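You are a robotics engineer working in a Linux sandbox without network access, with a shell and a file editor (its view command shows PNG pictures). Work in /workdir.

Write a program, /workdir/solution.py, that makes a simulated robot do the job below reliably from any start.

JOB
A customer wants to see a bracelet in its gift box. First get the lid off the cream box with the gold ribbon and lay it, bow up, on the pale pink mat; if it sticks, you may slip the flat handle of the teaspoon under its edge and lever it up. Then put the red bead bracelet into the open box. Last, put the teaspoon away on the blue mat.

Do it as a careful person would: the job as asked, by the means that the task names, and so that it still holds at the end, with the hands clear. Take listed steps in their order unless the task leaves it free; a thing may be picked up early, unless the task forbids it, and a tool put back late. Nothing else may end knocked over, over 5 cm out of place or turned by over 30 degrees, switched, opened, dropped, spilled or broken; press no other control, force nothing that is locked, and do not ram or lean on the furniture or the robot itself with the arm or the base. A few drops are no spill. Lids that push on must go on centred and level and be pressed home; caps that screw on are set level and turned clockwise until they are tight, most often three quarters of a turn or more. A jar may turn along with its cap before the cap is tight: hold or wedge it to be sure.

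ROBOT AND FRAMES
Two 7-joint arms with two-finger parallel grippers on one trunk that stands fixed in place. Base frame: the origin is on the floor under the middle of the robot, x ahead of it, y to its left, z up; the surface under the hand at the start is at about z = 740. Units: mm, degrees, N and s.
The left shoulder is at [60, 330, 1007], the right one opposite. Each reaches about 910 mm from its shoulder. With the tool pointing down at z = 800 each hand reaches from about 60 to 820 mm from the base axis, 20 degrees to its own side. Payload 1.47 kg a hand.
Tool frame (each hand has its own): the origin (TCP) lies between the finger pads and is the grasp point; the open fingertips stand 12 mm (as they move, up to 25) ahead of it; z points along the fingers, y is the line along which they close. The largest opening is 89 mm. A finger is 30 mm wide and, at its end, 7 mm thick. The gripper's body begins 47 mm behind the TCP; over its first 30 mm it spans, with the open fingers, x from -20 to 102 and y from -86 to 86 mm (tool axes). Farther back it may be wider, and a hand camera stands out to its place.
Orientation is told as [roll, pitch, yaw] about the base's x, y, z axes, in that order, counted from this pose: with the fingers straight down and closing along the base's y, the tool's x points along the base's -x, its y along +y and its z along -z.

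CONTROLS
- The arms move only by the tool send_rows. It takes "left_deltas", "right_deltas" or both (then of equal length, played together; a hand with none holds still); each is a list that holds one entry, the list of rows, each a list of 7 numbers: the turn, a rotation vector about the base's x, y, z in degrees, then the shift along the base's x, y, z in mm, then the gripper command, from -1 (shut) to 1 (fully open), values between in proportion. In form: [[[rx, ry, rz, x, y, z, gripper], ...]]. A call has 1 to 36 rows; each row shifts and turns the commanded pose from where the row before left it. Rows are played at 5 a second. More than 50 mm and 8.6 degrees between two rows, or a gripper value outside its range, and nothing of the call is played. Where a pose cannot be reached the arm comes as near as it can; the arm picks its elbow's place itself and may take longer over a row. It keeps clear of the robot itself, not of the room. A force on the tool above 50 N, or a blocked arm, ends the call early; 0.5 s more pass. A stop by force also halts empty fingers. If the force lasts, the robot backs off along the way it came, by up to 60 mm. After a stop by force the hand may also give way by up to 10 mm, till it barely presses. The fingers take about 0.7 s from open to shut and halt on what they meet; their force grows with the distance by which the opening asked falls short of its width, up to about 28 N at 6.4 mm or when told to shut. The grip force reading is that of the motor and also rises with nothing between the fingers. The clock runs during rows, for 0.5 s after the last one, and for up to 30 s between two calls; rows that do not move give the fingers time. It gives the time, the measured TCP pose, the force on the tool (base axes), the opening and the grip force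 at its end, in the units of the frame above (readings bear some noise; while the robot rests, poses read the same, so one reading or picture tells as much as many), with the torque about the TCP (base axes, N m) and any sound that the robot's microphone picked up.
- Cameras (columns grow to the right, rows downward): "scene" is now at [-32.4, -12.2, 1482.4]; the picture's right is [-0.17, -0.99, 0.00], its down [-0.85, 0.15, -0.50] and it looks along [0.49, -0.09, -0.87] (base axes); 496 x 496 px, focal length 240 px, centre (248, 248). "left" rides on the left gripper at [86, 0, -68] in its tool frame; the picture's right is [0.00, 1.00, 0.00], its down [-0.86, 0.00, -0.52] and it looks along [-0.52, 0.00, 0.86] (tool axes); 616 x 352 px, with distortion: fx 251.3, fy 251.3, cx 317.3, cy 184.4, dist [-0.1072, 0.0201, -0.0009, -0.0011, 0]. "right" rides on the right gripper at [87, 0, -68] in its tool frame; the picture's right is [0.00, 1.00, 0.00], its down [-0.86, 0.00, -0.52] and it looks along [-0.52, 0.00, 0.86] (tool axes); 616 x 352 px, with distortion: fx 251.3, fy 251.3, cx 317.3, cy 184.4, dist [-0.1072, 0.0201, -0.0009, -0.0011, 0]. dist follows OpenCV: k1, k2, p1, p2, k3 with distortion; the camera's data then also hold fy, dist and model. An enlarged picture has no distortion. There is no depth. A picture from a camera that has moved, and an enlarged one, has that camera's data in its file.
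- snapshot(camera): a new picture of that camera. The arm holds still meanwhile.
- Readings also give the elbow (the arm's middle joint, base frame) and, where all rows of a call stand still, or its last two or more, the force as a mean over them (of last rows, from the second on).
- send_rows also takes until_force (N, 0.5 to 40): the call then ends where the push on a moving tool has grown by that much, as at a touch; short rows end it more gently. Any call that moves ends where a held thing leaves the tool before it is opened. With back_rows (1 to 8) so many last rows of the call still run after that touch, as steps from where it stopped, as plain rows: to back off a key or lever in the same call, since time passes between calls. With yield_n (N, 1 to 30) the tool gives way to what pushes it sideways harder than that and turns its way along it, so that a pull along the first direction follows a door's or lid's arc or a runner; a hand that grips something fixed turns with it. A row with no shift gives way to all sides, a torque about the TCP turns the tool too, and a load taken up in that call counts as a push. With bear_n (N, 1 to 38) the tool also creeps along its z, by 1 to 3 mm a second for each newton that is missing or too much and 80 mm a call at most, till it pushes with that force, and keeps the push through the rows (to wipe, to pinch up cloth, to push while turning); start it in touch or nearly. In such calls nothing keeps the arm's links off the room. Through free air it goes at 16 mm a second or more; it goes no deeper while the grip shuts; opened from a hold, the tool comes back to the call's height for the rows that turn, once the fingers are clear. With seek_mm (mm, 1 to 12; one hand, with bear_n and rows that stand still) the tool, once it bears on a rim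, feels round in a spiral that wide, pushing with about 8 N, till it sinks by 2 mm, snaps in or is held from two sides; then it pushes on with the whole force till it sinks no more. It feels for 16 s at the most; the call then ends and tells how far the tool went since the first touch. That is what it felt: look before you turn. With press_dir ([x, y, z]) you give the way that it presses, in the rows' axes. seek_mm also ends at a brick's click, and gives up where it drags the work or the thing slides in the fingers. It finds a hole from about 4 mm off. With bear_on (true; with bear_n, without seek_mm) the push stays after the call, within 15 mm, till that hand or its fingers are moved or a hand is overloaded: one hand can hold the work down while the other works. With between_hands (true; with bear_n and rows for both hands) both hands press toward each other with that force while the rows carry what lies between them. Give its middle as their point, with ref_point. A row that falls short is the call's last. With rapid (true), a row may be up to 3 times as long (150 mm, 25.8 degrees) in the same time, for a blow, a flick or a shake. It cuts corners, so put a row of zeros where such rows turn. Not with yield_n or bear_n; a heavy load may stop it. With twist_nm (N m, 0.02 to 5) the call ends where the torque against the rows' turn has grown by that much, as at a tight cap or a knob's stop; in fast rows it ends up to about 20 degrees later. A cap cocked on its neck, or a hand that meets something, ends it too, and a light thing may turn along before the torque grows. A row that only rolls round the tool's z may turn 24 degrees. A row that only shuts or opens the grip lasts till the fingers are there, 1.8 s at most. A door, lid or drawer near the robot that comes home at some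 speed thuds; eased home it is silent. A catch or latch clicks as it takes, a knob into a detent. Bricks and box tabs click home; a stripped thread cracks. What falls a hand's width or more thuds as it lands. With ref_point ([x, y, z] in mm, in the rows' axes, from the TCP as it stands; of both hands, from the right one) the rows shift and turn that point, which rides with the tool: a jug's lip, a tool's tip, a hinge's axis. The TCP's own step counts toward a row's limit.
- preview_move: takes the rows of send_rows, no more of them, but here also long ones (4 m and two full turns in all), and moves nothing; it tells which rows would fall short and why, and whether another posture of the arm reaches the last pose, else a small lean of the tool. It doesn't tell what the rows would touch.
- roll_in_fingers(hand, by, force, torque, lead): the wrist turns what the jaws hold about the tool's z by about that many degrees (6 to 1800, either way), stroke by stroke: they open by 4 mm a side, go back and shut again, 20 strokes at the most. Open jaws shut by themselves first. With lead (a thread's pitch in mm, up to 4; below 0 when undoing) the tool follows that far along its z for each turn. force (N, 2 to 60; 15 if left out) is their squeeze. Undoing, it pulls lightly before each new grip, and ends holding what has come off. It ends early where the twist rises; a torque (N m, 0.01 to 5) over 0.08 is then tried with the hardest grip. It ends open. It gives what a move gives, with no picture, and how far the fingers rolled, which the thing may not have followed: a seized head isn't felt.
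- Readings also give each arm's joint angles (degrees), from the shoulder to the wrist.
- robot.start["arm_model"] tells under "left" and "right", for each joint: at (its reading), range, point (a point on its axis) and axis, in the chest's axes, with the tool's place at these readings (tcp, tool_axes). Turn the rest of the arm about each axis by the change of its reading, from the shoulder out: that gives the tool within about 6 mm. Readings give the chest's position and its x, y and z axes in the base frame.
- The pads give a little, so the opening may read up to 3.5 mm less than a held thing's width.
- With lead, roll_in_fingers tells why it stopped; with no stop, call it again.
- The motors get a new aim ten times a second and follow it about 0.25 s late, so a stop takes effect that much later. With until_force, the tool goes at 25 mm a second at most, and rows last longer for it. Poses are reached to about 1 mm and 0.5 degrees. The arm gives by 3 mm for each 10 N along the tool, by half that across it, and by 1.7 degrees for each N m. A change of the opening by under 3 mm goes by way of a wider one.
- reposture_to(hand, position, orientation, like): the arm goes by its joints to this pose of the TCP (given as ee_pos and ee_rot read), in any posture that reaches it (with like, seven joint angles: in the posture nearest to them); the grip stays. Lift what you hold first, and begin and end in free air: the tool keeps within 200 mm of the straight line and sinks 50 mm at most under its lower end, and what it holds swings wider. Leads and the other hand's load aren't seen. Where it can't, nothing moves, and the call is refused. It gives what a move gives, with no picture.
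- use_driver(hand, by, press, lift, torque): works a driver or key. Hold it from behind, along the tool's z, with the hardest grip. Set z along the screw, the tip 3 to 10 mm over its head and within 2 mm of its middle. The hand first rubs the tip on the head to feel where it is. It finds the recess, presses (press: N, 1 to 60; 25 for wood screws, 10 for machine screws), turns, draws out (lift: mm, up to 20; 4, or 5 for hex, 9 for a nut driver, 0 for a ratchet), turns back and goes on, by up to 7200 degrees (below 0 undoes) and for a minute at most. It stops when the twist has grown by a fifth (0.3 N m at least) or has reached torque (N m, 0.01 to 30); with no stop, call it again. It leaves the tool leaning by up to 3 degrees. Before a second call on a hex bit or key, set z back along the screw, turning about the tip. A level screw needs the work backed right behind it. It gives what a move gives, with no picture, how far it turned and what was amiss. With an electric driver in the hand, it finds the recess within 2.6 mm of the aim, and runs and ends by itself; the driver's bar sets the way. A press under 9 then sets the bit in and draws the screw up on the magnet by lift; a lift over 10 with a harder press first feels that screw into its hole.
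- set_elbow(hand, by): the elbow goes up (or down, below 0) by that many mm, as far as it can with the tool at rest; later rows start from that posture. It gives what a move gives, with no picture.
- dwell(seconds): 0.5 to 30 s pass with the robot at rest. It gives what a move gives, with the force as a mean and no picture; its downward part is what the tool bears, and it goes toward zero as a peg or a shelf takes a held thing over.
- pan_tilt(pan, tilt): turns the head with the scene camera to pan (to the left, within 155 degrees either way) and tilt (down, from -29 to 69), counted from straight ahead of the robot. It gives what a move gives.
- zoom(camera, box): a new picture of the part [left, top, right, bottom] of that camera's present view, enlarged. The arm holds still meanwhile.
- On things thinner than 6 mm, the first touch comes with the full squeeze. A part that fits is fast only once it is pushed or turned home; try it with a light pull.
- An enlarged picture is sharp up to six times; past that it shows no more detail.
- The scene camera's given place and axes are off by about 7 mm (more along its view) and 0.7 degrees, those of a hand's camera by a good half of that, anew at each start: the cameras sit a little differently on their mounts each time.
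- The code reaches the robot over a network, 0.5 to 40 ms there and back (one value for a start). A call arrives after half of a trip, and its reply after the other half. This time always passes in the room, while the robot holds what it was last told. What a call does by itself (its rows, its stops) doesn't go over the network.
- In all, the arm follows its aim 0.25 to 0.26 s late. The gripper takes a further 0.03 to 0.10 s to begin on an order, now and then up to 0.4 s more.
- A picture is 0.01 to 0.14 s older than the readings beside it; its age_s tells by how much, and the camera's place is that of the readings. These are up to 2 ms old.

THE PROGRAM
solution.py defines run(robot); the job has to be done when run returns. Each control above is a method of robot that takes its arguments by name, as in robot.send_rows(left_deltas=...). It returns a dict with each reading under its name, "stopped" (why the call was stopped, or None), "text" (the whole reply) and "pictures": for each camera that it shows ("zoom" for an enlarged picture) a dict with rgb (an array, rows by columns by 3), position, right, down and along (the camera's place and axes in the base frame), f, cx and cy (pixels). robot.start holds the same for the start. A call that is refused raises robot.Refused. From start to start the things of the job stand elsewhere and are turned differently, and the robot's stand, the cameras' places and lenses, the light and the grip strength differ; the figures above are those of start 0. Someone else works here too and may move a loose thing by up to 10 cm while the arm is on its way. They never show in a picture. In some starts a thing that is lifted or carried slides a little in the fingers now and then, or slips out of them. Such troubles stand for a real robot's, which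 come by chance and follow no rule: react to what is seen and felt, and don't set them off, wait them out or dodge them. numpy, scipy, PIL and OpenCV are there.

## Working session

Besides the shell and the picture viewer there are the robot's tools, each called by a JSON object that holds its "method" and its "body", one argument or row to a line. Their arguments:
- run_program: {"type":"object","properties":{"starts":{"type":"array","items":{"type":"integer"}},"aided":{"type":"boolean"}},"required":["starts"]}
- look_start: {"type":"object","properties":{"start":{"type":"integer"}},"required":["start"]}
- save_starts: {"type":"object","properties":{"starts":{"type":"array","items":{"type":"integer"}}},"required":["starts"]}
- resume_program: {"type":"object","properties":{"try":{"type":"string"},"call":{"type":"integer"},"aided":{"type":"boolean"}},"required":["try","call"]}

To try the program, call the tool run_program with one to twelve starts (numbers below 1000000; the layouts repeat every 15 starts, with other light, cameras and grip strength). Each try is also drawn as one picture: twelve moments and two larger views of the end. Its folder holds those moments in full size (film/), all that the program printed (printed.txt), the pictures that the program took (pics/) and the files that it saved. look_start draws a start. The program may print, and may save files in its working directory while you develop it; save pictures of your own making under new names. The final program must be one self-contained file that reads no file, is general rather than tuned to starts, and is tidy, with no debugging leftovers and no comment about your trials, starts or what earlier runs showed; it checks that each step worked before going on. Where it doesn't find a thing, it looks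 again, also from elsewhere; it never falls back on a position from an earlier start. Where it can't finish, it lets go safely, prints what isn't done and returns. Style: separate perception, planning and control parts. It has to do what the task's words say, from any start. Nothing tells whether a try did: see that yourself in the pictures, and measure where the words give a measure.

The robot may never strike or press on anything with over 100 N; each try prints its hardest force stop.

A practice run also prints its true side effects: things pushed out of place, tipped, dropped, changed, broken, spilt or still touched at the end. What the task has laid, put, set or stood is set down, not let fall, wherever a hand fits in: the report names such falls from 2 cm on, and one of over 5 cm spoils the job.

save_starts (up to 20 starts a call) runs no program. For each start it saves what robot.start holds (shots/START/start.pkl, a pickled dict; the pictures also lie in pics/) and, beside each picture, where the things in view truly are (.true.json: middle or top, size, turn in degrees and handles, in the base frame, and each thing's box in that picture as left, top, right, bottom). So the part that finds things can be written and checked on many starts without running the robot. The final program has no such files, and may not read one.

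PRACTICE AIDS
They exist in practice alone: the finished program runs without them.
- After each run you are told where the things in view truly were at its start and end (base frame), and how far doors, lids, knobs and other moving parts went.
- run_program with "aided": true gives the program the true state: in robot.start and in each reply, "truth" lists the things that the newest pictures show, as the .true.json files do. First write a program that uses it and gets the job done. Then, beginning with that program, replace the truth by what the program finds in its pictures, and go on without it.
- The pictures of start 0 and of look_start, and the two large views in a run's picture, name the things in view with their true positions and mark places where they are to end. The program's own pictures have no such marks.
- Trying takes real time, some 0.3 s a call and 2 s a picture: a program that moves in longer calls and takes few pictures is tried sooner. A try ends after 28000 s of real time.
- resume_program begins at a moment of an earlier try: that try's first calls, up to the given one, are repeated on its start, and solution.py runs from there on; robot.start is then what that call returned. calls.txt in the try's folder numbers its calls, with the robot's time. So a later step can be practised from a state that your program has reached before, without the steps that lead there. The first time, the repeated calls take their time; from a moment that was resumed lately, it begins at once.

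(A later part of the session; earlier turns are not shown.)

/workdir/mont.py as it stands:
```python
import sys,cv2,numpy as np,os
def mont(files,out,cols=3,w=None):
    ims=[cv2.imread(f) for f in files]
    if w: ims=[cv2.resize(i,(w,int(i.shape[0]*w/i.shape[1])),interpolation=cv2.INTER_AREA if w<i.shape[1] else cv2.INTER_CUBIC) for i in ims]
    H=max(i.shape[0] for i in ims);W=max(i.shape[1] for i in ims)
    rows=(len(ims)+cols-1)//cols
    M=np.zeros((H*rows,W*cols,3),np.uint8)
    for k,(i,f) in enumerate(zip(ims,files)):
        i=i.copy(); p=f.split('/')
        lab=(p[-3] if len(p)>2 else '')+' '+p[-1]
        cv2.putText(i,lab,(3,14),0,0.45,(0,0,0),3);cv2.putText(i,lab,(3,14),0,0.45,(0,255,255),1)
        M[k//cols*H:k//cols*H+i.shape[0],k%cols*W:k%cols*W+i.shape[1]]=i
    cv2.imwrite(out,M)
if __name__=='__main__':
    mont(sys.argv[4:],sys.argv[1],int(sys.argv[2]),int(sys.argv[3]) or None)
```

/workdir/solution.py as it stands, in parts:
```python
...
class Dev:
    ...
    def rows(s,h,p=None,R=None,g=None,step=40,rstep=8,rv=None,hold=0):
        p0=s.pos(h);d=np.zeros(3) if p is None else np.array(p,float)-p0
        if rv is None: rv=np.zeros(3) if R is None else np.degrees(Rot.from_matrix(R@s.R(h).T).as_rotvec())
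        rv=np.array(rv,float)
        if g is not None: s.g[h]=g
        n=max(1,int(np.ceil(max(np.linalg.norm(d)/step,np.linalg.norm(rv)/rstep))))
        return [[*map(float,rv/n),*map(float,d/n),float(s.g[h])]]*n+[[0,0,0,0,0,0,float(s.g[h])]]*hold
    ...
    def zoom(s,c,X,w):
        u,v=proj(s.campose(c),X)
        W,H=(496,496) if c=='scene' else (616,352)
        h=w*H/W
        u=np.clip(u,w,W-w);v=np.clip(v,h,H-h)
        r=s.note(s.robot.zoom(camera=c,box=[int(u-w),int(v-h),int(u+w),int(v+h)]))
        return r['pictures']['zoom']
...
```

View /workdir/start0/pics/000_scene.png

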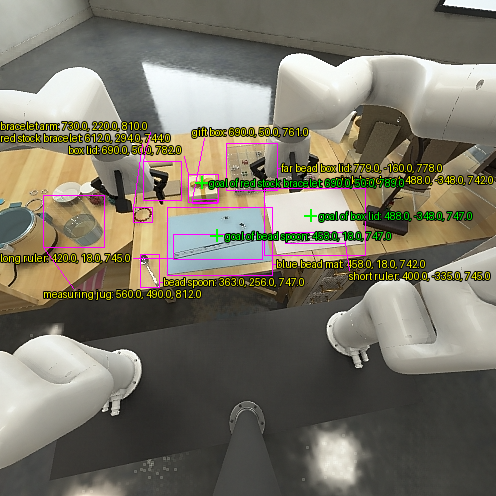

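```bash
cd /workdir; ls runs/011_start16 runs/011_start16/pics; cat runs/011_start16/pics/$(ls runs/011_start16/pics | grep zoom.json | head -1); echo; python3 mont.py pics/m.png 3 500 shots/1/pics/*left.png shots/1/pics/*right.png shots/16/pics/*left.png shots/23/pics/*left.png shots/23/pics/*right.png shots/33/pics/*left.png shots/9/pics/*left.png shots/9/pics/*right.png shots/12/pics/*left.png
```

```text
runs/011_start16:
calls.txt
film
film.png
pics
printed.txt
solution.py

runs/011_start16/pics:
000_left.json
000_left.png
000_right.json
000_right.png
000_scene.json
000_scene.png
006_zoom.json
006_zoom.png
007_zoom.json
007_zoom.png
011_zoom.json
011_zoom.png
012_zoom.json
012_zoom.png
015_zoom.json
015_zoom.png
017_zoom.json
017_zoom.png
020_zoom.json
020_zoom.png
022_zoom.json
022_zoom.png
023_scene.json
023_scene.png
025_zoom.json
025_zoom.png
028_zoom.json
028_zoom.png
030_zoom.json
030_zoom.png
{"position": [601.6, 31.2, 974.0], "right": [-0.9192, -0.3939, 0.0005], "down": [-0.3909, 0.9121, -0.1234], "along": [0.0482, -0.1137, -0.9924], "f": 477.6, "cx": 300.9, "cy": 53.3, "age_s": 0.038}
```

View /workdir/pics/m.png

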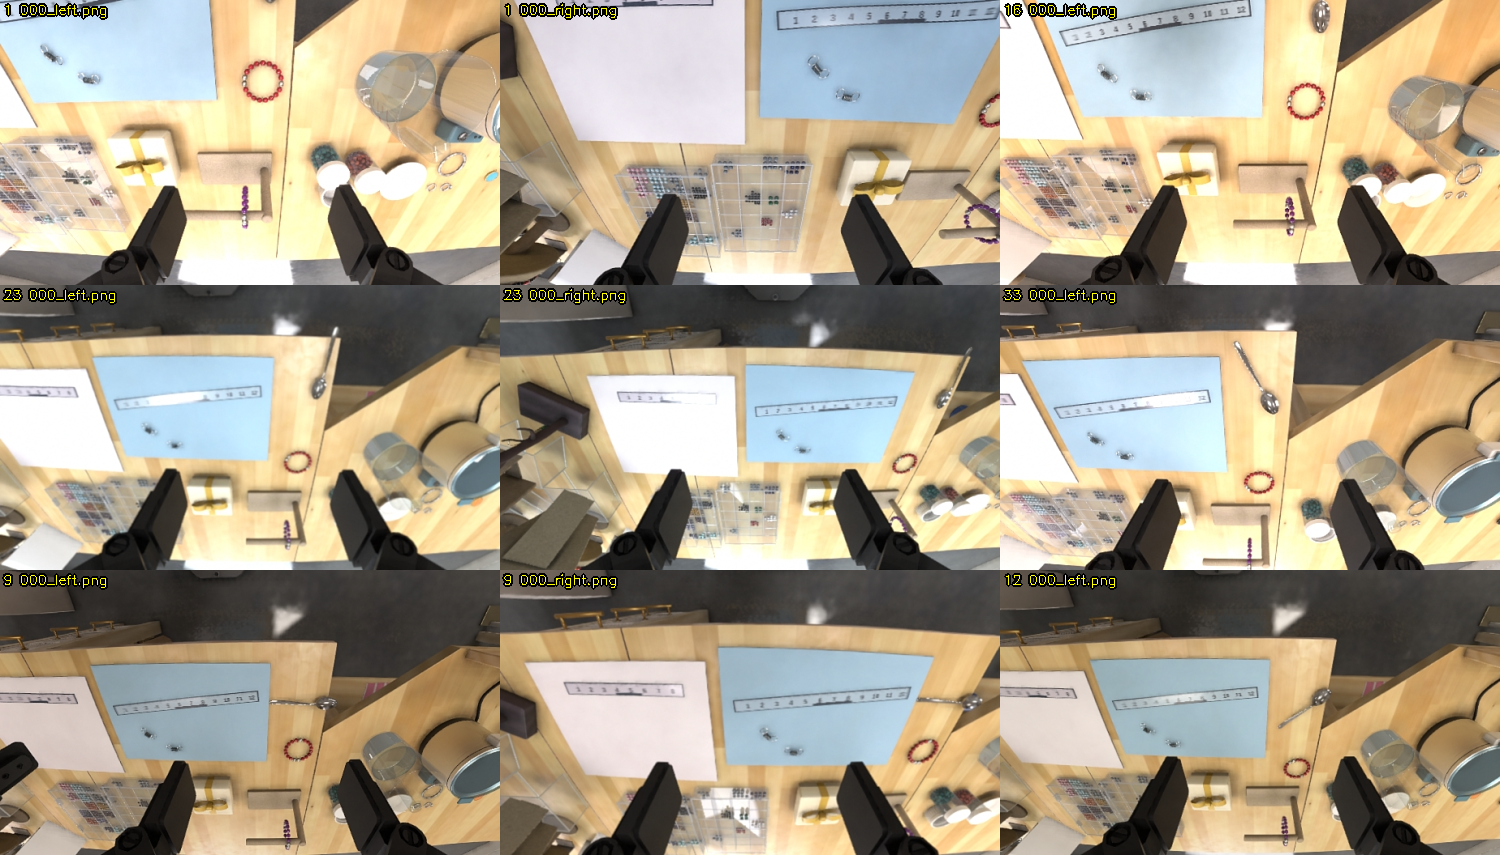

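```bash
cd /workdir; mkdir -p data; python3 - <<'E'
import numpy as np
from scipy.spatial.transform import Rotation as Rot
S=np.array([60,330,1007.])
def need(p,z):
    v=p-246.8*z-S;a=v@z;return np.hypot(np.linalg.norm(v-a*z)-76,a)
for B in [(590,50),(690,50),(740,50),(740,100),(790,0),(790,50),(790,100)]:
    print(B)
    for psi in (0,10,15,20):
        row=[]
        for be in (0,10,20,25,30,35,40):
            a=np.radians(8+psi-90);b=np.radians(be);f=np.array([np.cos(a),np.sin(a),0])
            z=np.sin(b)*f+[0,0,-np.cos(b)]
            T=np.array([*B,786+15*np.sin(b)])+9*f*be/38
            row.append(max(need(T-25*z+[0,0,dz],z) for dz in (0,45)))
        print('  ',psi,np.round(row))
E
python3 - <<'E'
import pickle
s=pickle.load(open('/workdir/shots/3/start.pkl','rb'))
print(s.keys()); print(s['pictures']['left'].keys())
import json,glob
print(json.load(open(glob.glob('/workdir/shots/3/pics/*left.true.json')[0]))[0:1] if isinstance(json.load(open(glob.glob('/workdir/shots/3/pics/*left.true.json')[0])),list) else list(json.load(open(glob.glob('/workdir/shots/3/pics/*left.true.json')[0])).keys()))
print(s['arm_model']['left']['range'], s['arm_model']['left']['at'])
E
```

```text
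(590, 50)
   0 [532. 506. 483. 472. 463. 454. 447.]
   10 [532. 500. 470. 457. 445. 434. 424.]
   15 [532. 497. 465. 450. 437. 424. 414.]
   20 [532. 495. 460. 444. 429. 416. 406.]
(690, 50)
   0 [621. 598. 577. 567. 559. 551. 545.]
   10 [621. 591. 564. 551. 540. 530. 521.]
   15 [621. 588. 558. 544. 531. 520. 510.]
   20 [621. 585. 553. 538. 524. 511. 501.]
(740, 50)
   0 [666. 644. 624. 615. 607. 600. 594.]
   10 [666. 637. 611. 599. 588. 578. 569.]
   15 [666. 634. 605. 592. 579. 568. 559.]
   20 [666. 632. 600. 585. 572. 559. 549.]
(740, 100)
   0 [649. 629. 612. 604. 597. 591. 586.]
   10 [649. 622. 598. 587. 577. 568. 561.]
   15 [649. 619. 592. 580. 568. 558. 549.]
   20 [649. 616. 586. 573. 560. 549. 539.]
(790, 0)
   0 [731. 708. 686. 677. 668. 660. 653.]
   10 [731. 701. 674. 661. 650. 639. 630.]
   15 [731. 699. 668. 654. 641. 630. 620.]
   20 [731. 696. 663. 648. 634. 621. 611.]
(790, 50)
   0 [712. 691. 672. 663. 656. 649. 643.]
   10 [712. 684. 659. 647. 636. 627. 618.]
   15 [712. 681. 653. 640. 628. 617. 607.]
   20 [712. 679. 647. 633. 620. 608. 598.]
(790, 100)
   0 [696. 677. 661. 653. 647. 641. 636.]
   10 [696. 670. 647. 636. 627. 618. 610.]
   15 [696. 667. 641. 629. 617. 607. 599.]
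   20 [696. 664. 635. 621. 609. 598. 588.]
dict_keys(['stopped', 'text', 't', 'left_ee_pos', 'left_ee_rot', 'left_force', 'left_moment', 'left_grip_width', 'left_grip_force', 'left_joint angles', 'left_elbow', 'right_ee_pos', 'right_ee_rot', 'right_force', 'right_moment', 'right_grip_width', 'right_grip_force', 'right_joint angles', 'right_elbow', 'chest position', 'chest axes', 'head pan, tilt', 'pictures', 'arm_model'])
dict_keys(['position', 'right', 'down', 'along', 'f', 'cx', 'cy', 'fy', 'dist', 'model', 'age_s', 'rgb'])
['time_s', 'things']
[[-175.0, 175.0], [-116.0, 118.0], [-175.0, 175.0], [-3.0, 181.0], [-175.0, 175.0], [-95.0, 178.0], [-175.0, 175.0]] [38.94, -17.79, -14.89, 120.49, -4.63, 76.78, -154.19]
```

```bash
cd /workdir; cat > ctl.py <<'E'
import numpy as np, cv2, pickle, os, time
from dataclasses import dataclass, replace
from scipy.spatial.transform import Rotation
np.set_printoptions(precision=1,suppress=True,linewidth=160)
UP=np.array([0,0,1.]);FINGERS_DOWN=np.diag([-1.,1.,-1.])
def heading(a): return np.array([np.cos(np.radians(a)),np.sin(np.radians(a)),0.])
def bearing(v): return float(np.degrees(np.arctan2(v[1],v[0])))
def wrap(a,period=360.): return (a+period/2)%period-period/2
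def rot(v): return Rotation.from_rotvec(v,degrees=True).as_matrix()
def attitude(yaw,lean=(0,0)): return rot([lean[1],-lean[0],0])@rot([0,0,yaw])@FINGERS_DOWN
@dataclass
class Pose:
    p:np.ndarray; yaw:float; lean:np.ndarray
    def __post_init__(s): s.p=np.array(s.p,float);s.lean=np.array(s.lean,float)[:2]
    @property
    def R(s): return attitude(s.yaw,s.lean)
    def shifted(s,d): return Pose(s.p+d,s.yaw,s.lean)
    def towards(s,o,k): return Pose(s.p+k*(o.p-s.p),s.yaw+k*(o.yaw-s.yaw),s.lean+k*(o.lean-s.lean))
def tip(w): return np.interp(w,[0,15,30,45,60,75,89],[24.4,25.1,24.8,23.5,21.1,17.2,12.2])
def need(pose,side='left'):
    z=pose.R[:,2];v=pose.p-246.8*z-[60,330 if side=='left' else -330,1007];a=v@z
    return np.hypot(np.linalg.norm(v-a*z)-76,a)
class Arm:
    def __init__(s,robot,side):
        s.robot,s.side=robot,side;s.yaw=0.;s.cmd=1.;s.take(robot.start)
    def take(s,r):
        s.r=r;k=s.side
        R=Rotation.from_euler('xyz',r[k+'_ee_rot'],degrees=True).as_matrix()@FINGERS_DOWN
        z=R[:,2];t=np.degrees(np.arccos(np.clip(-z[2],-1,1)));lean=z[:2]*t/max(np.hypot(*z[:2]),1e-9)
        y=bearing((rot([lean[1],-lean[0],0]).T@R@FINGERS_DOWN)[:,0])
        s.yaw+=wrap(y-s.yaw);s.pose=Pose(r[k+'_ee_pos'],s.yaw,lean)
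        s.width=r[k+'_grip_width'];s.gf=r[k+'_grip_force'];return r
    def send(s,rows,**kw): return s.take(s.robot.send_rows(**{s.side+'_deltas':[rows]},**kw))
    def move(s,goal,step=40,turn=7,ease=True,**kw):
        a=s.pose
        n=max(np.linalg.norm(goal.p-a.p)/step,(abs(goal.yaw-a.yaw)+np.linalg.norm(goal.lean-a.lean))/turn)
        n=int(np.ceil(n*(np.pi/2 if ease else 1)))or 1
        k=np.arange(n+1)/n
        if ease:k=(1-np.cos(np.pi*k))/2
        path=[a.towards(goal,x) for x in k]
        for i in range(0,n,20):
            seg=path[i:i+21];rows=[]
            for u,v in zip(seg,seg[1:]):
                rows.append([*Rotation.from_matrix(v.R@u.R.T).as_rotvec(degrees=True),*(v.p-u.p),s.cmd])
            r=s.send(np.array(rows).tolist(),**kw)
            if r['stopped']:return r['stopped']
    def settle(s,goal,**kw):
        return s.move(goal,**kw) or s.move(goal,ease=False)
    def grip(s,w):
        s.cmd=float(np.clip(w/44.5-1,-1,1));return s.send([[0,0,0,0,0,0,s.cmd]])
    def show(s,tag):
        extra=[l[:100] for l in s.r['text'].split('\n') if not l.startswith(('t:','left_','right_','chest','head','left joints','right joints'))]
        print(tag,s.pose.p,round(s.pose.yaw),np.round(s.pose.lean),'F',s.r[s.side+'_force'],'w',s.width,s.gf,'q',np.round(s.r[s.side+'_joint angles']).astype(int).tolist()[4:],*extra)
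def project(p,X):
    d=np.array(X,float)-p['position']
    x,y=d@p['right']/(d@p['along']), d@p['down']/(d@p['along'])
    return p['cx']+p['f']*x,p['cy']+p['f']*y
class Rec:
    def __init__(s,robot,L,R):
        s.robot=robot;s.arms=dict(left=L,right=R);s.truth={};s.n=0;s.id='%x'%(int(abs(sum(robot.start['left_ee_pos'])*10+robot.start['pictures']['scene']['position'][0]*1e4+robot.start['pictures']['scene']['rgb'].sum())))
        s.run=os.urandom(2).hex();s.scene=robot.start['pictures']['scene'];s.note(robot.start)
    def note(s,r):
        for t in r.get('truth') or []:
            o=s.truth.get(t['name'])
            if o and t['name']not in s.mine and np.linalg.norm(np.subtract(o['centre'],t['centre']))>4:print('  MOVED',t['name'],o['centre'],t['centre'],o.get('yaw'),t.get('yaw'),'t',r['t'])
            s.truth[t['name']]=t
    mine=()
    def pic(s,cam,tag,X=None,half=None):
        if X is None: r=s.robot.snapshot(camera=cam);p=r['pictures'][cam]
        else:
            if cam=='scene':c=s.scene;W,H=496,496
            else:
                a=s.arms[cam].pose;R=a.R;W,H=616,352
                c=dict(position=a.p+R@[86.5,0,-68],right=R@[0,1,0],down=R@[-.856,0,-.517],along=R@[-.517,0,.856],f=251.3,cx=317.3,cy=184.4)
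            u,v=project(c,X);h=min(H/2,half*c['f']/np.linalg.norm(np.array(X)-c['position']));w=h*W/H
            u=np.clip(u,w,W-w);v=np.clip(v,h,H-h)
            r=s.robot.zoom(camera=cam,box=[int(u-w),int(v-h),int(u+w),int(v+h)]);p=r['pictures']['zoom']
        s.note(r);s.n+=1
        pickle.dump(dict(pic=p,cam=cam,tag=tag,truth=r.get('truth'),all=dict(s.truth),reading={k:v for k,v in r.items() if k not in('pictures','truth','text')}),open(f'/workdir/data/{s.id}_{s.run}_{s.n:02d}_{tag}.pkl','wb'))
        return p
    def C(s,n): return np.array(s.truth[n]['centre'],float)
    def T(s,*names):
        for n in names:
            t=s.truth.get(n);print('   TRUE',n,t and (t['centre'],t['yaw'],t['tilt'],t['foot_top_z']))
E
cat > exp.py <<'E'
def run(robot):
    L,R=Arm(robot,'left'),Arm(robot,'right');d=Rec(robot,L,R)
    R.move(Pose([330,-400,1080],0,[0,0]))
    L.move(Pose([330,330,1100],0,[0,0]))
    d.pic('scene','survey');d.pic('scene','surveyz',[520,100,740],330);d.pic('right','survey');d.pic('left','survey')
    B=d.C('box lid')
    # lid
    d.mine=('box lid','gift box')
    L.cmd=48/44.5-1
    for it in range(2):
        B=d.C('box lid');bow=d.truth['box lid']['yaw']+8
        psi,be=next((p,b) for p,b in[(0,0),(5,15),(10,25),(15,32),(15,38),(18,40)] if need(Pose([*B[:2],860],bow+p,b*heading(bow+p+180)).shifted(-8*b/38*heading(bow+p+180)))<625 or p==18)
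        yaw=bow+psi;f=heading(yaw+180);G=Pose([0,0,0],yaw,be*f)
        G.p=np.array([*B[:2],786+15*np.sin(np.radians(be))])+9*be/38*f-25*G.R[:,2]
        if it==0:
            L.move(Pose([B[0]-130,B[1]+30,1000],yaw,max(be,20)*f));d.pic('left','lidfar');d.pic('left','lidfarz',B,150)
            L.move(G.shifted([-30,0,90]))
        L.move(G.shifted([0,0,45]));d.pic('left','lidnear');d.pic('left','lidnearz',B,100)
        if np.linalg.norm(d.C('box lid')-B)<4:break
        print('lid moved',B,d.C('box lid'))
    L.settle(G,step=10);d.pic('left','lidat');L.grip(26);L.grip(0);L.show('lid %d %d'%(psi,be))
    L.move(L.pose.shifted([0,0,42]),step=6);d.pic('left','lidheld');d.pic('scene','lifted',B,120);d.T('box lid','gift box')
    d.mine=('box lid',)
    L.move(L.pose.shifted([-135,0,0]),step=25)
    M=d.C('pink bead mat');rel=L.pose.R.T@(d.C('box lid')-[135,0,0]-L.pose.p)
    for dy in range(0,100,10):
        y2=130;P=Pose([0,0,0],y2,be*heading(y2+180));P.p=np.array([M[0]+20,M[1]+dy,770+30])-P.R@rel
        if need(P)<628:break
    L.move(Pose([*P.p[:2],L.pose.p[2]-15],P.yaw,P.lean),step=30,turn=5)
    L.move(P.shifted([0,0,-20]),step=15);d.pic('right','lidplace');d.T('box lid')
    L.move(P.shifted([0,0,-42]),step=3,ease=False,until_force=2);L.show('liddown %d'%dy)
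    L.grip(48);L.move(L.pose.shifted([0,0,50]),step=15);d.pic('left','lidput');L.move(L.pose.shifted([-60,80,100]));d.pic('left','lidput2');d.pic('right','lidput3');d.T('box lid')
    # box look
    d.mine=('box lid',)
    X=d.C('gift box')
    V=Pose([X[0]-70,X[1]+10,960],150,31*heading(-30));L.move(V);L.show('boxview');d.pic('left','boxfar');d.pic('left','boxfarz',X,110)
    # bracelet
    n='red stock bracelet';L.cmd=36/44.5-1
    C=d.C(n)
    L.move(Pose([C[0]-60,C[1]-30,950],0,[-5,0]));d.pic('left','ringfar');d.pic('left','ringfarz',C,120)
    for it in range(2):
        C=d.C(n);G=Pose([C[0],C[1]-33,741.5+tip(30)],0,[0,0])
        L.move(G.shifted([-15,0,60]));d.pic('left','ringnear');
        if np.linalg.norm(d.C(n)-C)<4:break
    d.mine=('box lid',n)
    L.move(G.shifted([0,0,20]));L.settle(G,step=8);d.pic('left','ringat');L.grip(0);L.show('ring')
    L.move(L.pose.shifted([0,0,25]),step=8);d.pic('left','ringheld');d.T(n)
    rel=L.pose.R.T@(d.C(n)-L.pose.p);print('rel',rel)
    X=d.C('gift box');az=-15;t=32
    P=Pose([0,0,0],az+90,t*heading(az))
    ring=np.array([X[0],X[1],742+5.5+33*np.sin(np.radians(t))])-2*heading(az)
    P.p=ring-P.R@rel
    L.move(Pose([min(X[0]-130,L.pose.p[0]),L.pose.p[1]-30,810],0,[0,0]),step=25)
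    L.move(Pose([X[0]-110,X[1]+10,P.p[2]+50],P.yaw,P.lean),step=25,turn=5);d.pic('left','ringcarry')
    L.settle(P.shifted([0,0,50]),step=20);d.pic('left','ringover');L.show('over need %d'%need(P));d.T(n,'gift box');print('rel',L.pose.R.T@(d.C(n)-L.pose.p))
    L.move(P.shifted([0,0,8]),step=6,until_force=3,ease=False);L.show('in')
    L.move(P.shifted([0,0,-15]),step=3,until_force=3,ease=False);L.show('touch');d.pic('left','ringin');d.pic('scene','ringin',X,90);d.T(n)
    L.grip(21);L.move(L.pose.shifted([-10,0,50]),step=8);d.pic('left','ringput');d.T(n,'gift box')
    L.move(V);d.pic('left','ringput2');d.pic('left','ringput2z',X,110)
    # spoon
    n='bead spoon';C=d.C(n);L.cmd=36/44.5-1
    L.move(Pose([C[0]-20,C[1],960],150,20*heading(-30)));d.pic('left','spoonfar');d.pic('left','spoonfarz',C,130)
    for it in range(2):
        C=d.C(n);sy=d.truth[n]['yaw'];yaw=110+wrap(sy-110,180)
        G=Pose(np.array([*C[:2],741.5+tip(15)])-8*heading(sy),yaw,[0,0])
        L.move(G.shifted([0,0,70]));d.pic('left','spoonnear')
        if np.linalg.norm(d.C(n)-C)<4:break
    d.mine=('box lid','red stock bracelet',n)
    L.move(G.shifted([0,0,20]));L.settle(G,step=8);d.pic('left','spoonat');L.grip(0);L.show('spoon')
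    L.move(L.pose.shifted([0,0,25]),step=8);d.pic('left','spoonheld');d.T(n)
    M=d.C('blue bead mat');P=Pose([M[0]+50,M[1]+90,G.p[2]+4],90,[0,0])
    L.move(P.shifted([0,0,22]),step=25,turn=6);d.pic('left','spooncarry')
    L.move(P.shifted([0,0,-8]),step=3,until_force=2,ease=False);L.show('spoondown');d.T(n)
    L.grip(30);L.move(L.pose.shifted([0,0,70]),step=20);d.pic('left','spoonput');L.move(Pose([M[0],M[1]+120,980],130,20*heading(-50)));d.pic('left','spoonput2');d.pic('right','end');d.T(n)
E
cat ctl.py exp.py > solution.py
```

```text
(no output)
```

{"method": "run_program", "body": {
  "starts": [2,1],
  "aided": true
}}

```text
start 2: the program crashed; ended at 12 s after 9 calls; force stops 0; side effects: none; picture: runs/013_start2/film.png
truly, at the start (base frame, mm): box lid middle [790.0, 0.0, 782.0], turned 90.0 degrees; pink bead mat middle [588.0, -398.0, 742.0], turned 89.0 degrees; red stock bracelet middle [605.0, 228.0, 744.0], turned -107.0 degrees; gift box middle [790.0, 0.0, 761.0], turned 90.0 degrees; bead spoon middle [466.0, 212.0, 747.0], turned 23.0 degrees; blue bead mat middle [558.0, -32.0, 742.0], turned 89.0 degrees; long ruler middle [520.0, -31.0, 745.0], turned 95.0 degrees; spring bead stopper middle [596.0, -127.0, 749.0], turned 45.0 degrees; short ruler middle [500.0, -385.0, 745.0], turned 88.0 degrees; spring bead stopper middle [637.0, -74.0, 749.0], turned 80.0 degrees; measuring jug middle [660.0, 440.0, 812.0], turned 30.0 degrees; purple bracelet middle [830.0, 195.0, 852.0], turned 90.0 degrees
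truly, at the end (base frame, mm): box lid middle [790.0, 0.0, 782.0], turned 90.0 degrees; pink bead mat middle [588.0, -398.0, 742.0], turned 89.0 degrees; red stock bracelet middle [605.0, 228.0, 744.0], turned -107.0 degrees; gift box middle [790.0, 0.0, 761.0], turned 90.0 degrees; bead spoon middle [466.0, 212.0, 747.0], turned 23.0 degrees; blue bead mat middle [558.0, -32.0, 742.0], turned 89.0 degrees; spring bead stopper middle [637.0, -74.0, 749.0], turned 80.0 degrees; purple bracelet middle [830.0, 195.0, 852.0], turned 90.0 degrees; long ruler middle [520.0, -31.0, 745.0], turned 95.0 degrees; spring bead stopper middle [596.0, -127.0, 749.0], turned 45.0 degrees; bracelet arm middle [830.0, 170.0, 810.0], turned 90.0 degrees; short ruler middle [500.0, -385.0, 745.0], turned 88.0 degrees; green bead middle [856.0, -189.0, 749.0], turned 69.0 degrees; far bead box lid middle [879.0, -210.0, 778.0], turned to -0.0 degrees (shut 0.0, open 115.0); green bead middle [871.0, -188.0, 749.0], turned 99.0 degrees; teal jar cap middle [800.0, 350.0, 809.0], turned 90.0 degrees
truly, parts that move: far bead box lid turns from 0 (shut) to 115 (open) degrees: -0 at the start, -0 to -0 on the way, -0 at the end
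  MOVED spring bead stopper [596.0, -127.0, 749.0] [637.0, -74.0, 749.0] 45.0 80.0 t 0.0
Traceback (most recent call last):
  File "solution.py", line 100, in run
    L.move(Pose([B[0]-130,B[1]+30,1000],yaw,max(be,20)*f));d.pic('left','lidfar');d.pic('left','lidfarz',B,150)
                                                           ~~~~~^^^^^^^^^^^^^^^^^
  File "solution.py", line 78, in pic
    s.note(r);s.n+=1
    ~~~~~~^^^
  File "solution.py", line 65, in note
    if o and t['name']not in s.mine and np.linalg.norm(np.subtract(o['centre'],t['centre']))>4:print('  MOVED',t['name'],o['centre'],t['centre'],o.get('yaw'),t.get('yaw'),'t',r['t'])
                                                                                                                                                                               ~^^^^^
KeyError: 't'

start 1: the program crashed; ended at 11 s after 9 calls; force stops 0; side effects: none; picture: runs/013_start1/film.png
truly, at the start (base frame, mm): box lid middle [590.0, 50.0, 782.0], turned 90.0 degrees; pink bead mat middle [388.0, -348.0, 742.0], turned 89.0 degrees; red stock bracelet middle [453.0, 275.0, 744.0], turned -56.0 degrees; gift box middle [590.0, 50.0, 761.0], turned 90.0 degrees; bead spoon middle [270.0, 277.0, 747.0], turned 7.0 degrees; blue bead mat middle [358.0, 18.0, 742.0], turned 89.0 degrees; purple bracelet middle [630.0, 245.0, 852.0], turned 90.0 degrees; spring bead stopper middle [396.0, -77.0, 749.0], turned 45.0 degrees; teal jar cap middle [600.0, 400.0, 809.0], turned 90.0 degrees; spring bead stopper middle [437.0, -24.0, 749.0], turned 80.0 degrees; bracelet arm middle [630.0, 220.0, 810.0], turned 90.0 degrees; measuring jug middle [460.0, 490.0, 812.0], turned 30.0 degrees; teal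 bead jar middle [600.0, 400.0, 776.0], turned 90.0 degrees; far bead box lid middle [679.0, -160.0, 778.0], turned to -0.0 degrees (shut 0.0, open 115.0); coral jar cap middle [615.0, 475.0, 809.0], turned 90.0 degrees; long ruler middle [320.0, 18.0, 745.0], turned 95.0 degrees
truly, at the end (base frame, mm): box lid middle [590.0, 50.0, 782.0], turned 90.0 degrees; pink bead mat middle [388.0, -348.0, 742.0], turned 89.0 degrees; red stock bracelet middle [453.0, 275.0, 744.0], turned -56.0 degrees; gift box middle [590.0, 50.0, 761.0], turned 90.0 degrees; bead spoon middle [270.0, 277.0, 747.0], turned 7.0 degrees; blue bead mat middle [358.0, 18.0, 742.0], turned 89.0 degrees; wire script pendant middle [366.0, -581.0, 1108.0], turned 90.0 degrees; spring bead stopper middle [437.0, -24.0, 749.0], turned 80.0 degrees; purple bracelet middle [630.0, 245.0, 852.0], turned 90.0 degrees; long ruler middle [320.0, 18.0, 745.0], turned 95.0 degrees; spring bead stopper middle [396.0, -77.0, 749.0], turned 45.0 degrees; bracelet arm middle [630.0, 220.0, 810.0], turned 90.0 degrees; navy blue bead middle [567.0, -91.0, 748.0], turned 138.0 degrees; navy blue bead middle [577.0, -91.0, 748.0], turned -68.0 degrees; navy blue bead middle [567.0, -100.0, 748.0], turned -62.0 degrees; navy blue bead middle [588.0, -91.0, 748.0], turned -70.0 degrees
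truly, parts that move: far bead box lid turns from 0 (shut) to 115 (open) degrees: -0 at the start, -0 to -0 on the way, -0 at the end; cleaner lid turns from 0 (shut) to 100 (open) degrees: -0 at the start, -0 to -0 on the way, -0 at the end
  MOVED spring bead stopper [396.0, -77.0, 749.0] [437.0, -24.0, 749.0] 45.0 80.0 t 0.0
Traceback (most recent call last):
  File "solution.py", line 100, in run
    L.move(Pose([B[0]-130,B[1]+30,1000],yaw,max(be,20)*f));d.pic('left','lidfar');d.pic('left','lidfarz',B,150)
                                                           ~~~~~^^^^^^^^^^^^^^^^^
  File "solution.py", line 78, in pic
    s.note(r);s.n+=1
    ~~~~~~^^^
  File "solution.py", line 65, in note
    if o and t['name']not in s.mine and np.linalg.norm(np.subtract(o['centre'],t['centre']))>4:print('  MOVED',t['name'],o['centre'],t['centre'],o.get('yaw'),t.get('yaw'),'t',r['t'])
                                                                                                                                                                               ~^^^^^
KeyError: 't'
```

```bash
cd /workdir; rm data/*; python3 - <<'E'
s=open('ctl.py').read()
s=s.replace("if o and t['name']not in s.mine and","if o and t['name']not in s.mine and 'stopper' not in t['name'] and not t['name'].endswith('bead') and").replace("'t',r['t'])","'t',s.arms['left'].r['t'])")
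s=s.replace("reading={k:v for k,v in r.items() if k not in('pictures','truth','text')}","reading={h:{k:v for k,v in a.r.items() if k.startswith(h)} for h,a in s.arms.items()}")
open('ctl.py','w').write(s)
E
cat ctl.py exp.py > solution.py
```

```text
(no output)
```

{"method": "run_program", "body": {
  "starts": [2,1],
  "aided": true
}}

```text
start 2: the program ran to its end; ended at 109 s after 89 calls; force stops 0; side effects: none; picture: runs/014_start2/film.png
truly, at the start (base frame, mm): box lid middle [790.0, 0.0, 782.0], turned 90.0 degrees; pink bead mat middle [588.0, -398.0, 742.0], turned 89.0 degrees; red stock bracelet middle [605.0, 228.0, 744.0], turned -107.0 degrees; gift box middle [790.0, 0.0, 761.0], turned 90.0 degrees; bead spoon middle [466.0, 212.0, 747.0], turned 23.0 degrees; blue bead mat middle [558.0, -32.0, 742.0], turned 89.0 degrees; long ruler middle [520.0, -31.0, 745.0], turned 95.0 degrees; spring bead stopper middle [596.0, -127.0, 749.0], turned 45.0 degrees; short ruler middle [500.0, -385.0, 745.0], turned 88.0 degrees; spring bead stopper middle [637.0, -74.0, 749.0], turned 80.0 degrees; measuring jug middle [660.0, 440.0, 812.0], turned 30.0 degrees; purple bracelet middle [830.0, 195.0, 852.0], turned 90.0 degrees
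truly, at the end (base frame, mm): box lid middle [608.0, -307.0, 770.0], turned 122.0 degrees; pink bead mat middle [588.0, -398.0, 742.0], turned 89.0 degrees; red stock bracelet middle [793.0, -2.0, 748.0], turned -34.0 degrees; gift box middle [790.0, 0.0, 761.0], turned 105.0 degrees; bead spoon middle [525.0, 242.0, 747.0], turned 26.0 degrees; blue bead mat middle [559.0, -32.0, 742.0], turned 89.0 degrees; long ruler middle [521.0, -31.0, 745.0], turned 95.0 degrees; spring bead stopper middle [637.0, -74.0, 749.0], turned 80.0 degrees; purple bracelet middle [830.0, 195.0, 852.0], turned 90.0 degrees; spring bead stopper middle [596.0, -127.0, 749.0], turned 45.0 degrees; bracelet arm middle [830.0, 170.0, 810.0], turned 90.0 degrees; short ruler middle [500.0, -385.0, 745.0], turned 88.0 degrees; teal jar cap middle [800.0, 350.0, 809.0], turned 90.0 degrees; measuring jug middle [660.0, 440.0, 812.0], turned 30.0 degrees; teal bead jar middle [800.0, 350.0, 776.0], turned 90.0 degrees; beaded tassel earring middle [542.0, -661.0, 832.0], turned 90.0 degrees
truly, parts that move: far bead box lid turns from 0 (shut) to 115 (open) degrees: -0 at the start, -0 to -0 on the way, -0 at the end
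lid 15 38 [787.7   5.3 815. ] 113 [ 14. -35.] F [-0.6, -1.0, 0.6] w 18.0 28.2 q [47, 46, -76]
   TRUE box lid ([790.0, 0.0, 823.0], 105.0, 0, [797.0, 849.0])
   TRUE gift box ([790.0, 0.0, 761.0], 105.0, 0, [740.0, 782.0])
   TRUE box lid ([608.0, -308.0, 780.0], 122.0, 1, [754.0, 807.0])
liddown 90 [ 603.2 -302.5  803.9] 130 [ 24. -29.] F [0.4, 1.0, -0.7] w 18.0 27.8 q [39, 24, -20] stopped in row 5 (left hand): the force on the tool changed by as much as was asked; the commanded p
   TRUE box lid ([608.0, -307.0, 770.0], 122.0, 0, [744.0, 796.0])
boxview [720.   11.2 961.4] 150 [ 27. -16.] F [-1.0, 0.0, -0.2] w 47.9 0.1 q [38, 36, -27]
ring [604.8 194.4 766.3] 0 [0. 0.] F [-0.5, 0.0, -0.1] w 14.4 28.2 q [6, 41, -170]
   TRUE red stock bracelet ([605.0, 224.0, 768.0], -107.0, 0, [762.0, 775.0])
rel [-0.1 28.7 22.3]
over need 619 [800.7  -3.5 848.8] 75 [31. -8.] F [-0.1, 0.2, -0.4] w 14.4 27.7 q [18, 32, -87]
   TRUE red stock bracelet ([789.0, 0.0, 813.0], -38.0, 37, [778.0, 848.0])
   TRUE gift box ([790.0, 0.0, 761.0], 105.0, 0, [740.0, 782.0])
rel [-0.3 29.3 23.9]
in [799.9  -3.1 807.2] 75 [31. -8.] F [-0.2, -0.4, -0.7] w 14.4 28.0 q [18, 28, -86]
touch [800.  -3. 803.] 75 [31. -8.] F [-0.8, 0.4, 0.9] w 14.4 28.1 q [18, 28, -86] stopped in row 3 (left hand): the force on the tool changed by as much as was asked; the commanded p
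   TRUE red stock bracelet ([788.0, 0.0, 768.0], -38.0, 37, [733.0, 802.0])
   TRUE red stock bracelet ([793.0, -2.0, 748.0], -34.0, 0, [742.0, 755.0])
   TRUE gift box ([790.0, 0.0, 761.0], 105.0, 0, [740.0, 782.0])
spoon [459.8 208.1 770.1] 23 [ 1. -0.] F [-0.1, -0.6, 7.7] w 2.4 24.4 q [-42, 35, -110]
   TRUE bead spoon ([525.0, 242.0, 747.0], 26.0, 18, [736.0, 759.0])
spoondown [608.2  59.1 768.5] 90 [-0.  0.] F [0.0, 1.5, 0.3] w 0.1 22.0 q [-47, 59, -38] stopped in row 10 (left hand): the force on the tool changed by as much as was asked; the commanded 
   TRUE bead spoon ([525.0, 242.0, 747.0], 26.0, 18, [736.0, 759.0])
   TRUE bead spoon ([525.0, 242.0, 747.0], 26.0, 18, [736.0, 759.0])

start 1: the program ran to its end; ended at 109 s after 89 calls; force stops 0; side effects: none; picture: runs/014_start1/film.png
truly, at the start (base frame, mm): box lid middle [590.0, 50.0, 782.0], turned 90.0 degrees; pink bead mat middle [388.0, -348.0, 742.0], turned 89.0 degrees; red stock bracelet middle [453.0, 275.0, 744.0], turned -56.0 degrees; gift box middle [590.0, 50.0, 761.0], turned 90.0 degrees; bead spoon middle [270.0, 277.0, 747.0], turned 7.0 degrees; blue bead mat middle [358.0, 18.0, 742.0], turned 89.0 degrees; purple bracelet middle [630.0, 245.0, 852.0], turned 90.0 degrees; spring bead stopper middle [396.0, -77.0, 749.0], turned 45.0 degrees; teal jar cap middle [600.0, 400.0, 809.0], turned 90.0 degrees; spring bead stopper middle [437.0, -24.0, 749.0], turned 80.0 degrees; bracelet arm middle [630.0, 220.0, 810.0], turned 90.0 degrees; measuring jug middle [460.0, 490.0, 812.0], turned 30.0 degrees; teal bead jar middle [600.0, 400.0, 776.0], turned 90.0 degrees; far bead box lid middle [679.0, -160.0, 778.0], turned to -0.0 degrees (shut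 0.0, open 115.0); coral jar cap middle [615.0, 475.0, 809.0], turned 90.0 degrees; long ruler middle [320.0, 18.0, 745.0], turned 95.0 degrees
truly, at the end (base frame, mm): box lid middle [407.0, -269.0, 770.0], turned 123.0 degrees; pink bead mat middle [388.0, -348.0, 742.0], turned 89.0 degrees; red stock bracelet middle [595.0, 48.0, 748.0], turned 15.0 degrees; gift box middle [590.0, 50.0, 761.0], turned 90.0 degrees; bead spoon middle [408.0, 99.0, 751.0], turned -90.0 degrees; blue bead mat middle [358.0, 18.0, 742.0], turned 89.0 degrees; wire script pendant middle [366.0, -581.0, 1108.0], turned 90.0 degrees; long ruler middle [320.0, 18.0, 745.0], turned 95.0 degrees; spring bead stopper middle [437.0, -24.0, 749.0], turned 80.0 degrees; purple bracelet middle [630.0, 245.0, 852.0], turned 90.0 degrees; spring bead stopper middle [396.0, -77.0, 749.0], turned 45.0 degrees; beaded tassel earring middle [342.0, -611.0, 832.0], turned 90.0 degrees; short ruler middle [300.0, -335.0, 745.0], turned 88.0 degrees; bracelet arm middle [630.0, 220.0, 810.0], turned 90.0 degrees; square shouldered easel middle [431.0, -732.0, 1000.0], turned 66.0 degrees; branch earring stand middle [332.0, -586.0, 966.0], turned 90.0 degrees
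truly, parts that move: far bead box lid turns from 0 (shut) to 115 (open) degrees: -0 at the start, -0 to -0 on the way, -0 at the end; cleaner lid turns from 0 (shut) to 100 (open) degrees: -0 at the start, -0 to -0 on the way, -0 at the end; rear top drawer slides from 0 (shut) to 305 (open) mm: 0 at the start, 0 to 0 on the way, 0 at the end; near bead box lid turns from 0 (shut) to 115 (open) degrees: -0 at the start, -0 to -0 on the way, -0 at the end
lid 0 0 [589.9  49.5 810.4] 98 [ 0. -0.] F [-0.2, 0.3, -0.4] w 17.7 23.7 q [25, 54, -69]
   TRUE box lid ([590.0, 51.0, 824.0], 91.0, 0, [798.0, 850.0])
   TRUE gift box ([590.0, 50.0, 761.0], 90.0, 0, [740.0, 782.0])
   TRUE box lid ([408.0, -270.0, 781.0], 123.0, 0, [755.0, 807.0])
liddown 80 [ 407.1 -269.9  798.3] 130 [-0. -0.] F [0.5, 0.7, -0.1] w 17.7 23.8 q [27, 68, -1] stopped in row 6 (left hand): the force on the tool changed by as much as was asked; the commanded p
   TRUE box lid ([407.0, -269.0, 770.0], 123.0, 0, [744.0, 796.0])
boxview [520.2  58.7 960.5] 149 [ 27. -15.] F [-0.9, -0.7, 0.5] w 47.8 0.2 q [-14, 18, 11]
ring [452.6 242.8 766. ] 0 [ 0. -0.] F [-0.3, 0.5, -0.3] w 13.9 23.4 q [-69, 56, -121]
   TRUE red stock bracelet ([453.0, 271.0, 769.0], -56.0, 0, [763.0, 776.0])
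rel [-0.5 28.9 21.3]
over need 420 [600.6  47.3 849.2] 75 [31. -8.] F [-0.7, 0.5, -0.8] w 13.6 24.2 q [-88, 39, -17]
   TRUE red stock bracelet ([589.0, 51.0, 816.0], 21.0, 34, [781.0, 851.0])
   TRUE gift box ([590.0, 50.0, 761.0], 90.0, 0, [740.0, 782.0])
rel [-0.5 27.8 21.9]
in [601.3  47.1 806.7] 75 [31. -8.] F [0.4, 0.4, -0.6] w 13.6 23.7 q [-96, 38, -11]
touch [600.9  46.7 798.5] 75 [31. -8.] F [-0.1, 0.7, -0.2] w 13.6 23.4 q [-98, 38, -10] stopped in row 5 (left hand): the force on the tool changed by as much as was asked; the commanded p
   TRUE red stock bracelet ([588.0, 50.0, 766.0], 21.0, 31, [733.0, 799.0])
   TRUE red stock bracelet ([595.0, 48.0, 748.0], 15.0, 0, [742.0, 755.0])
   TRUE gift box ([590.0, 50.0, 761.0], 90.0, 0, [740.0, 782.0])
spoon [261.6 276.4 766.3] 187 [-0.  0.] F [0.6, 0.4, 0.3] w 7.0 23.2 q [-64, 44, 62]
   TRUE bead spoon ([270.0, 278.0, 772.0], 7.0, 1, [765.0, 780.0])
spoondown [407.6 107.1 769.4] 90 [ 0. -0.] F [0.4, -0.8, 0.2] w 7.0 23.7 q [-63, 52, -14] stopped in row 11 (left hand): the force on the tool changed by as much as was asked; the commanded 
   TRUE bead spoon ([409.0, 98.0, 773.0], -90.0, 5, [759.0, 786.0])
   TRUE bead spoon ([408.0, 99.0, 751.0], -90.0, 0, [744.0, 758.0])
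```

```bash
cd /workdir; cat > dm.py <<'E'
import sys,glob,pickle,cv2,numpy as np,os
def load(f): return pickle.load(open(f,'rb'))
def tile(ims,labs,out,cols,w):
    ims=[cv2.resize(i,(w,int(i.shape[0]*w/i.shape[1])),interpolation=cv2.INTER_AREA) for i in ims]
    H=max(i.shape[0] for i in ims);rows=(len(ims)+cols-1)//cols;M=np.zeros((H*rows,w*cols,3),np.uint8)
    for k,(i,l) in enumerate(zip(ims,labs)):
        i=np.ascontiguousarray(i);cv2.putText(i,l,(3,12),0,0.4,(0,0,0),3);cv2.putText(i,l,(3,12),0,0.4,(0,255,255),1)
        M[k//cols*H:k//cols*H+i.shape[0],k%cols*w:k%cols*w+w]=i
    cv2.imwrite(out,M)
if __name__=='__main__':
    cols,w=int(sys.argv[1]),int(sys.argv[2]);fs=[]
    for g in sys.argv[3:]: fs+=sorted(glob.glob('data/'+g+'.pkl'))
    tile([load(f)['pic']['rgb'][...,::-1] for f in fs],[os.path.basename(f)[:-4][-22:] for f in fs],'pics/m.png',cols,w)
E
ls data | cut -d_ -f1,2 | uniq -c; cat runs/014_start2/calls.txt | cut -c1-170 | sed -n 66,82p; ID=$(ls -t data | tail -1 | cut -d_ -f1,2); python3 dm.py 4 480 '*spoon*'
```

```text
     38 581e10f_359d
     38 58297ea_ece3
66 80.2 s snapshot
67 80.2 s zoom
68 83.5 s send_rows
69 83.5 s snapshot
70 83.5 s zoom
71 88.0 s send_rows
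72 91.1 s send_rows
73 91.1 s snapshot
74 92.0 s send_rows
75 93.3 s send_rows
76 94.0 s send_rows
77 94.0 s snapshot
78 95.2 s send_rows
79 96.4 s send_rows
80 96.4 s snapshot
81 100.5 s send_rows
82 100.5 s snapshot
```

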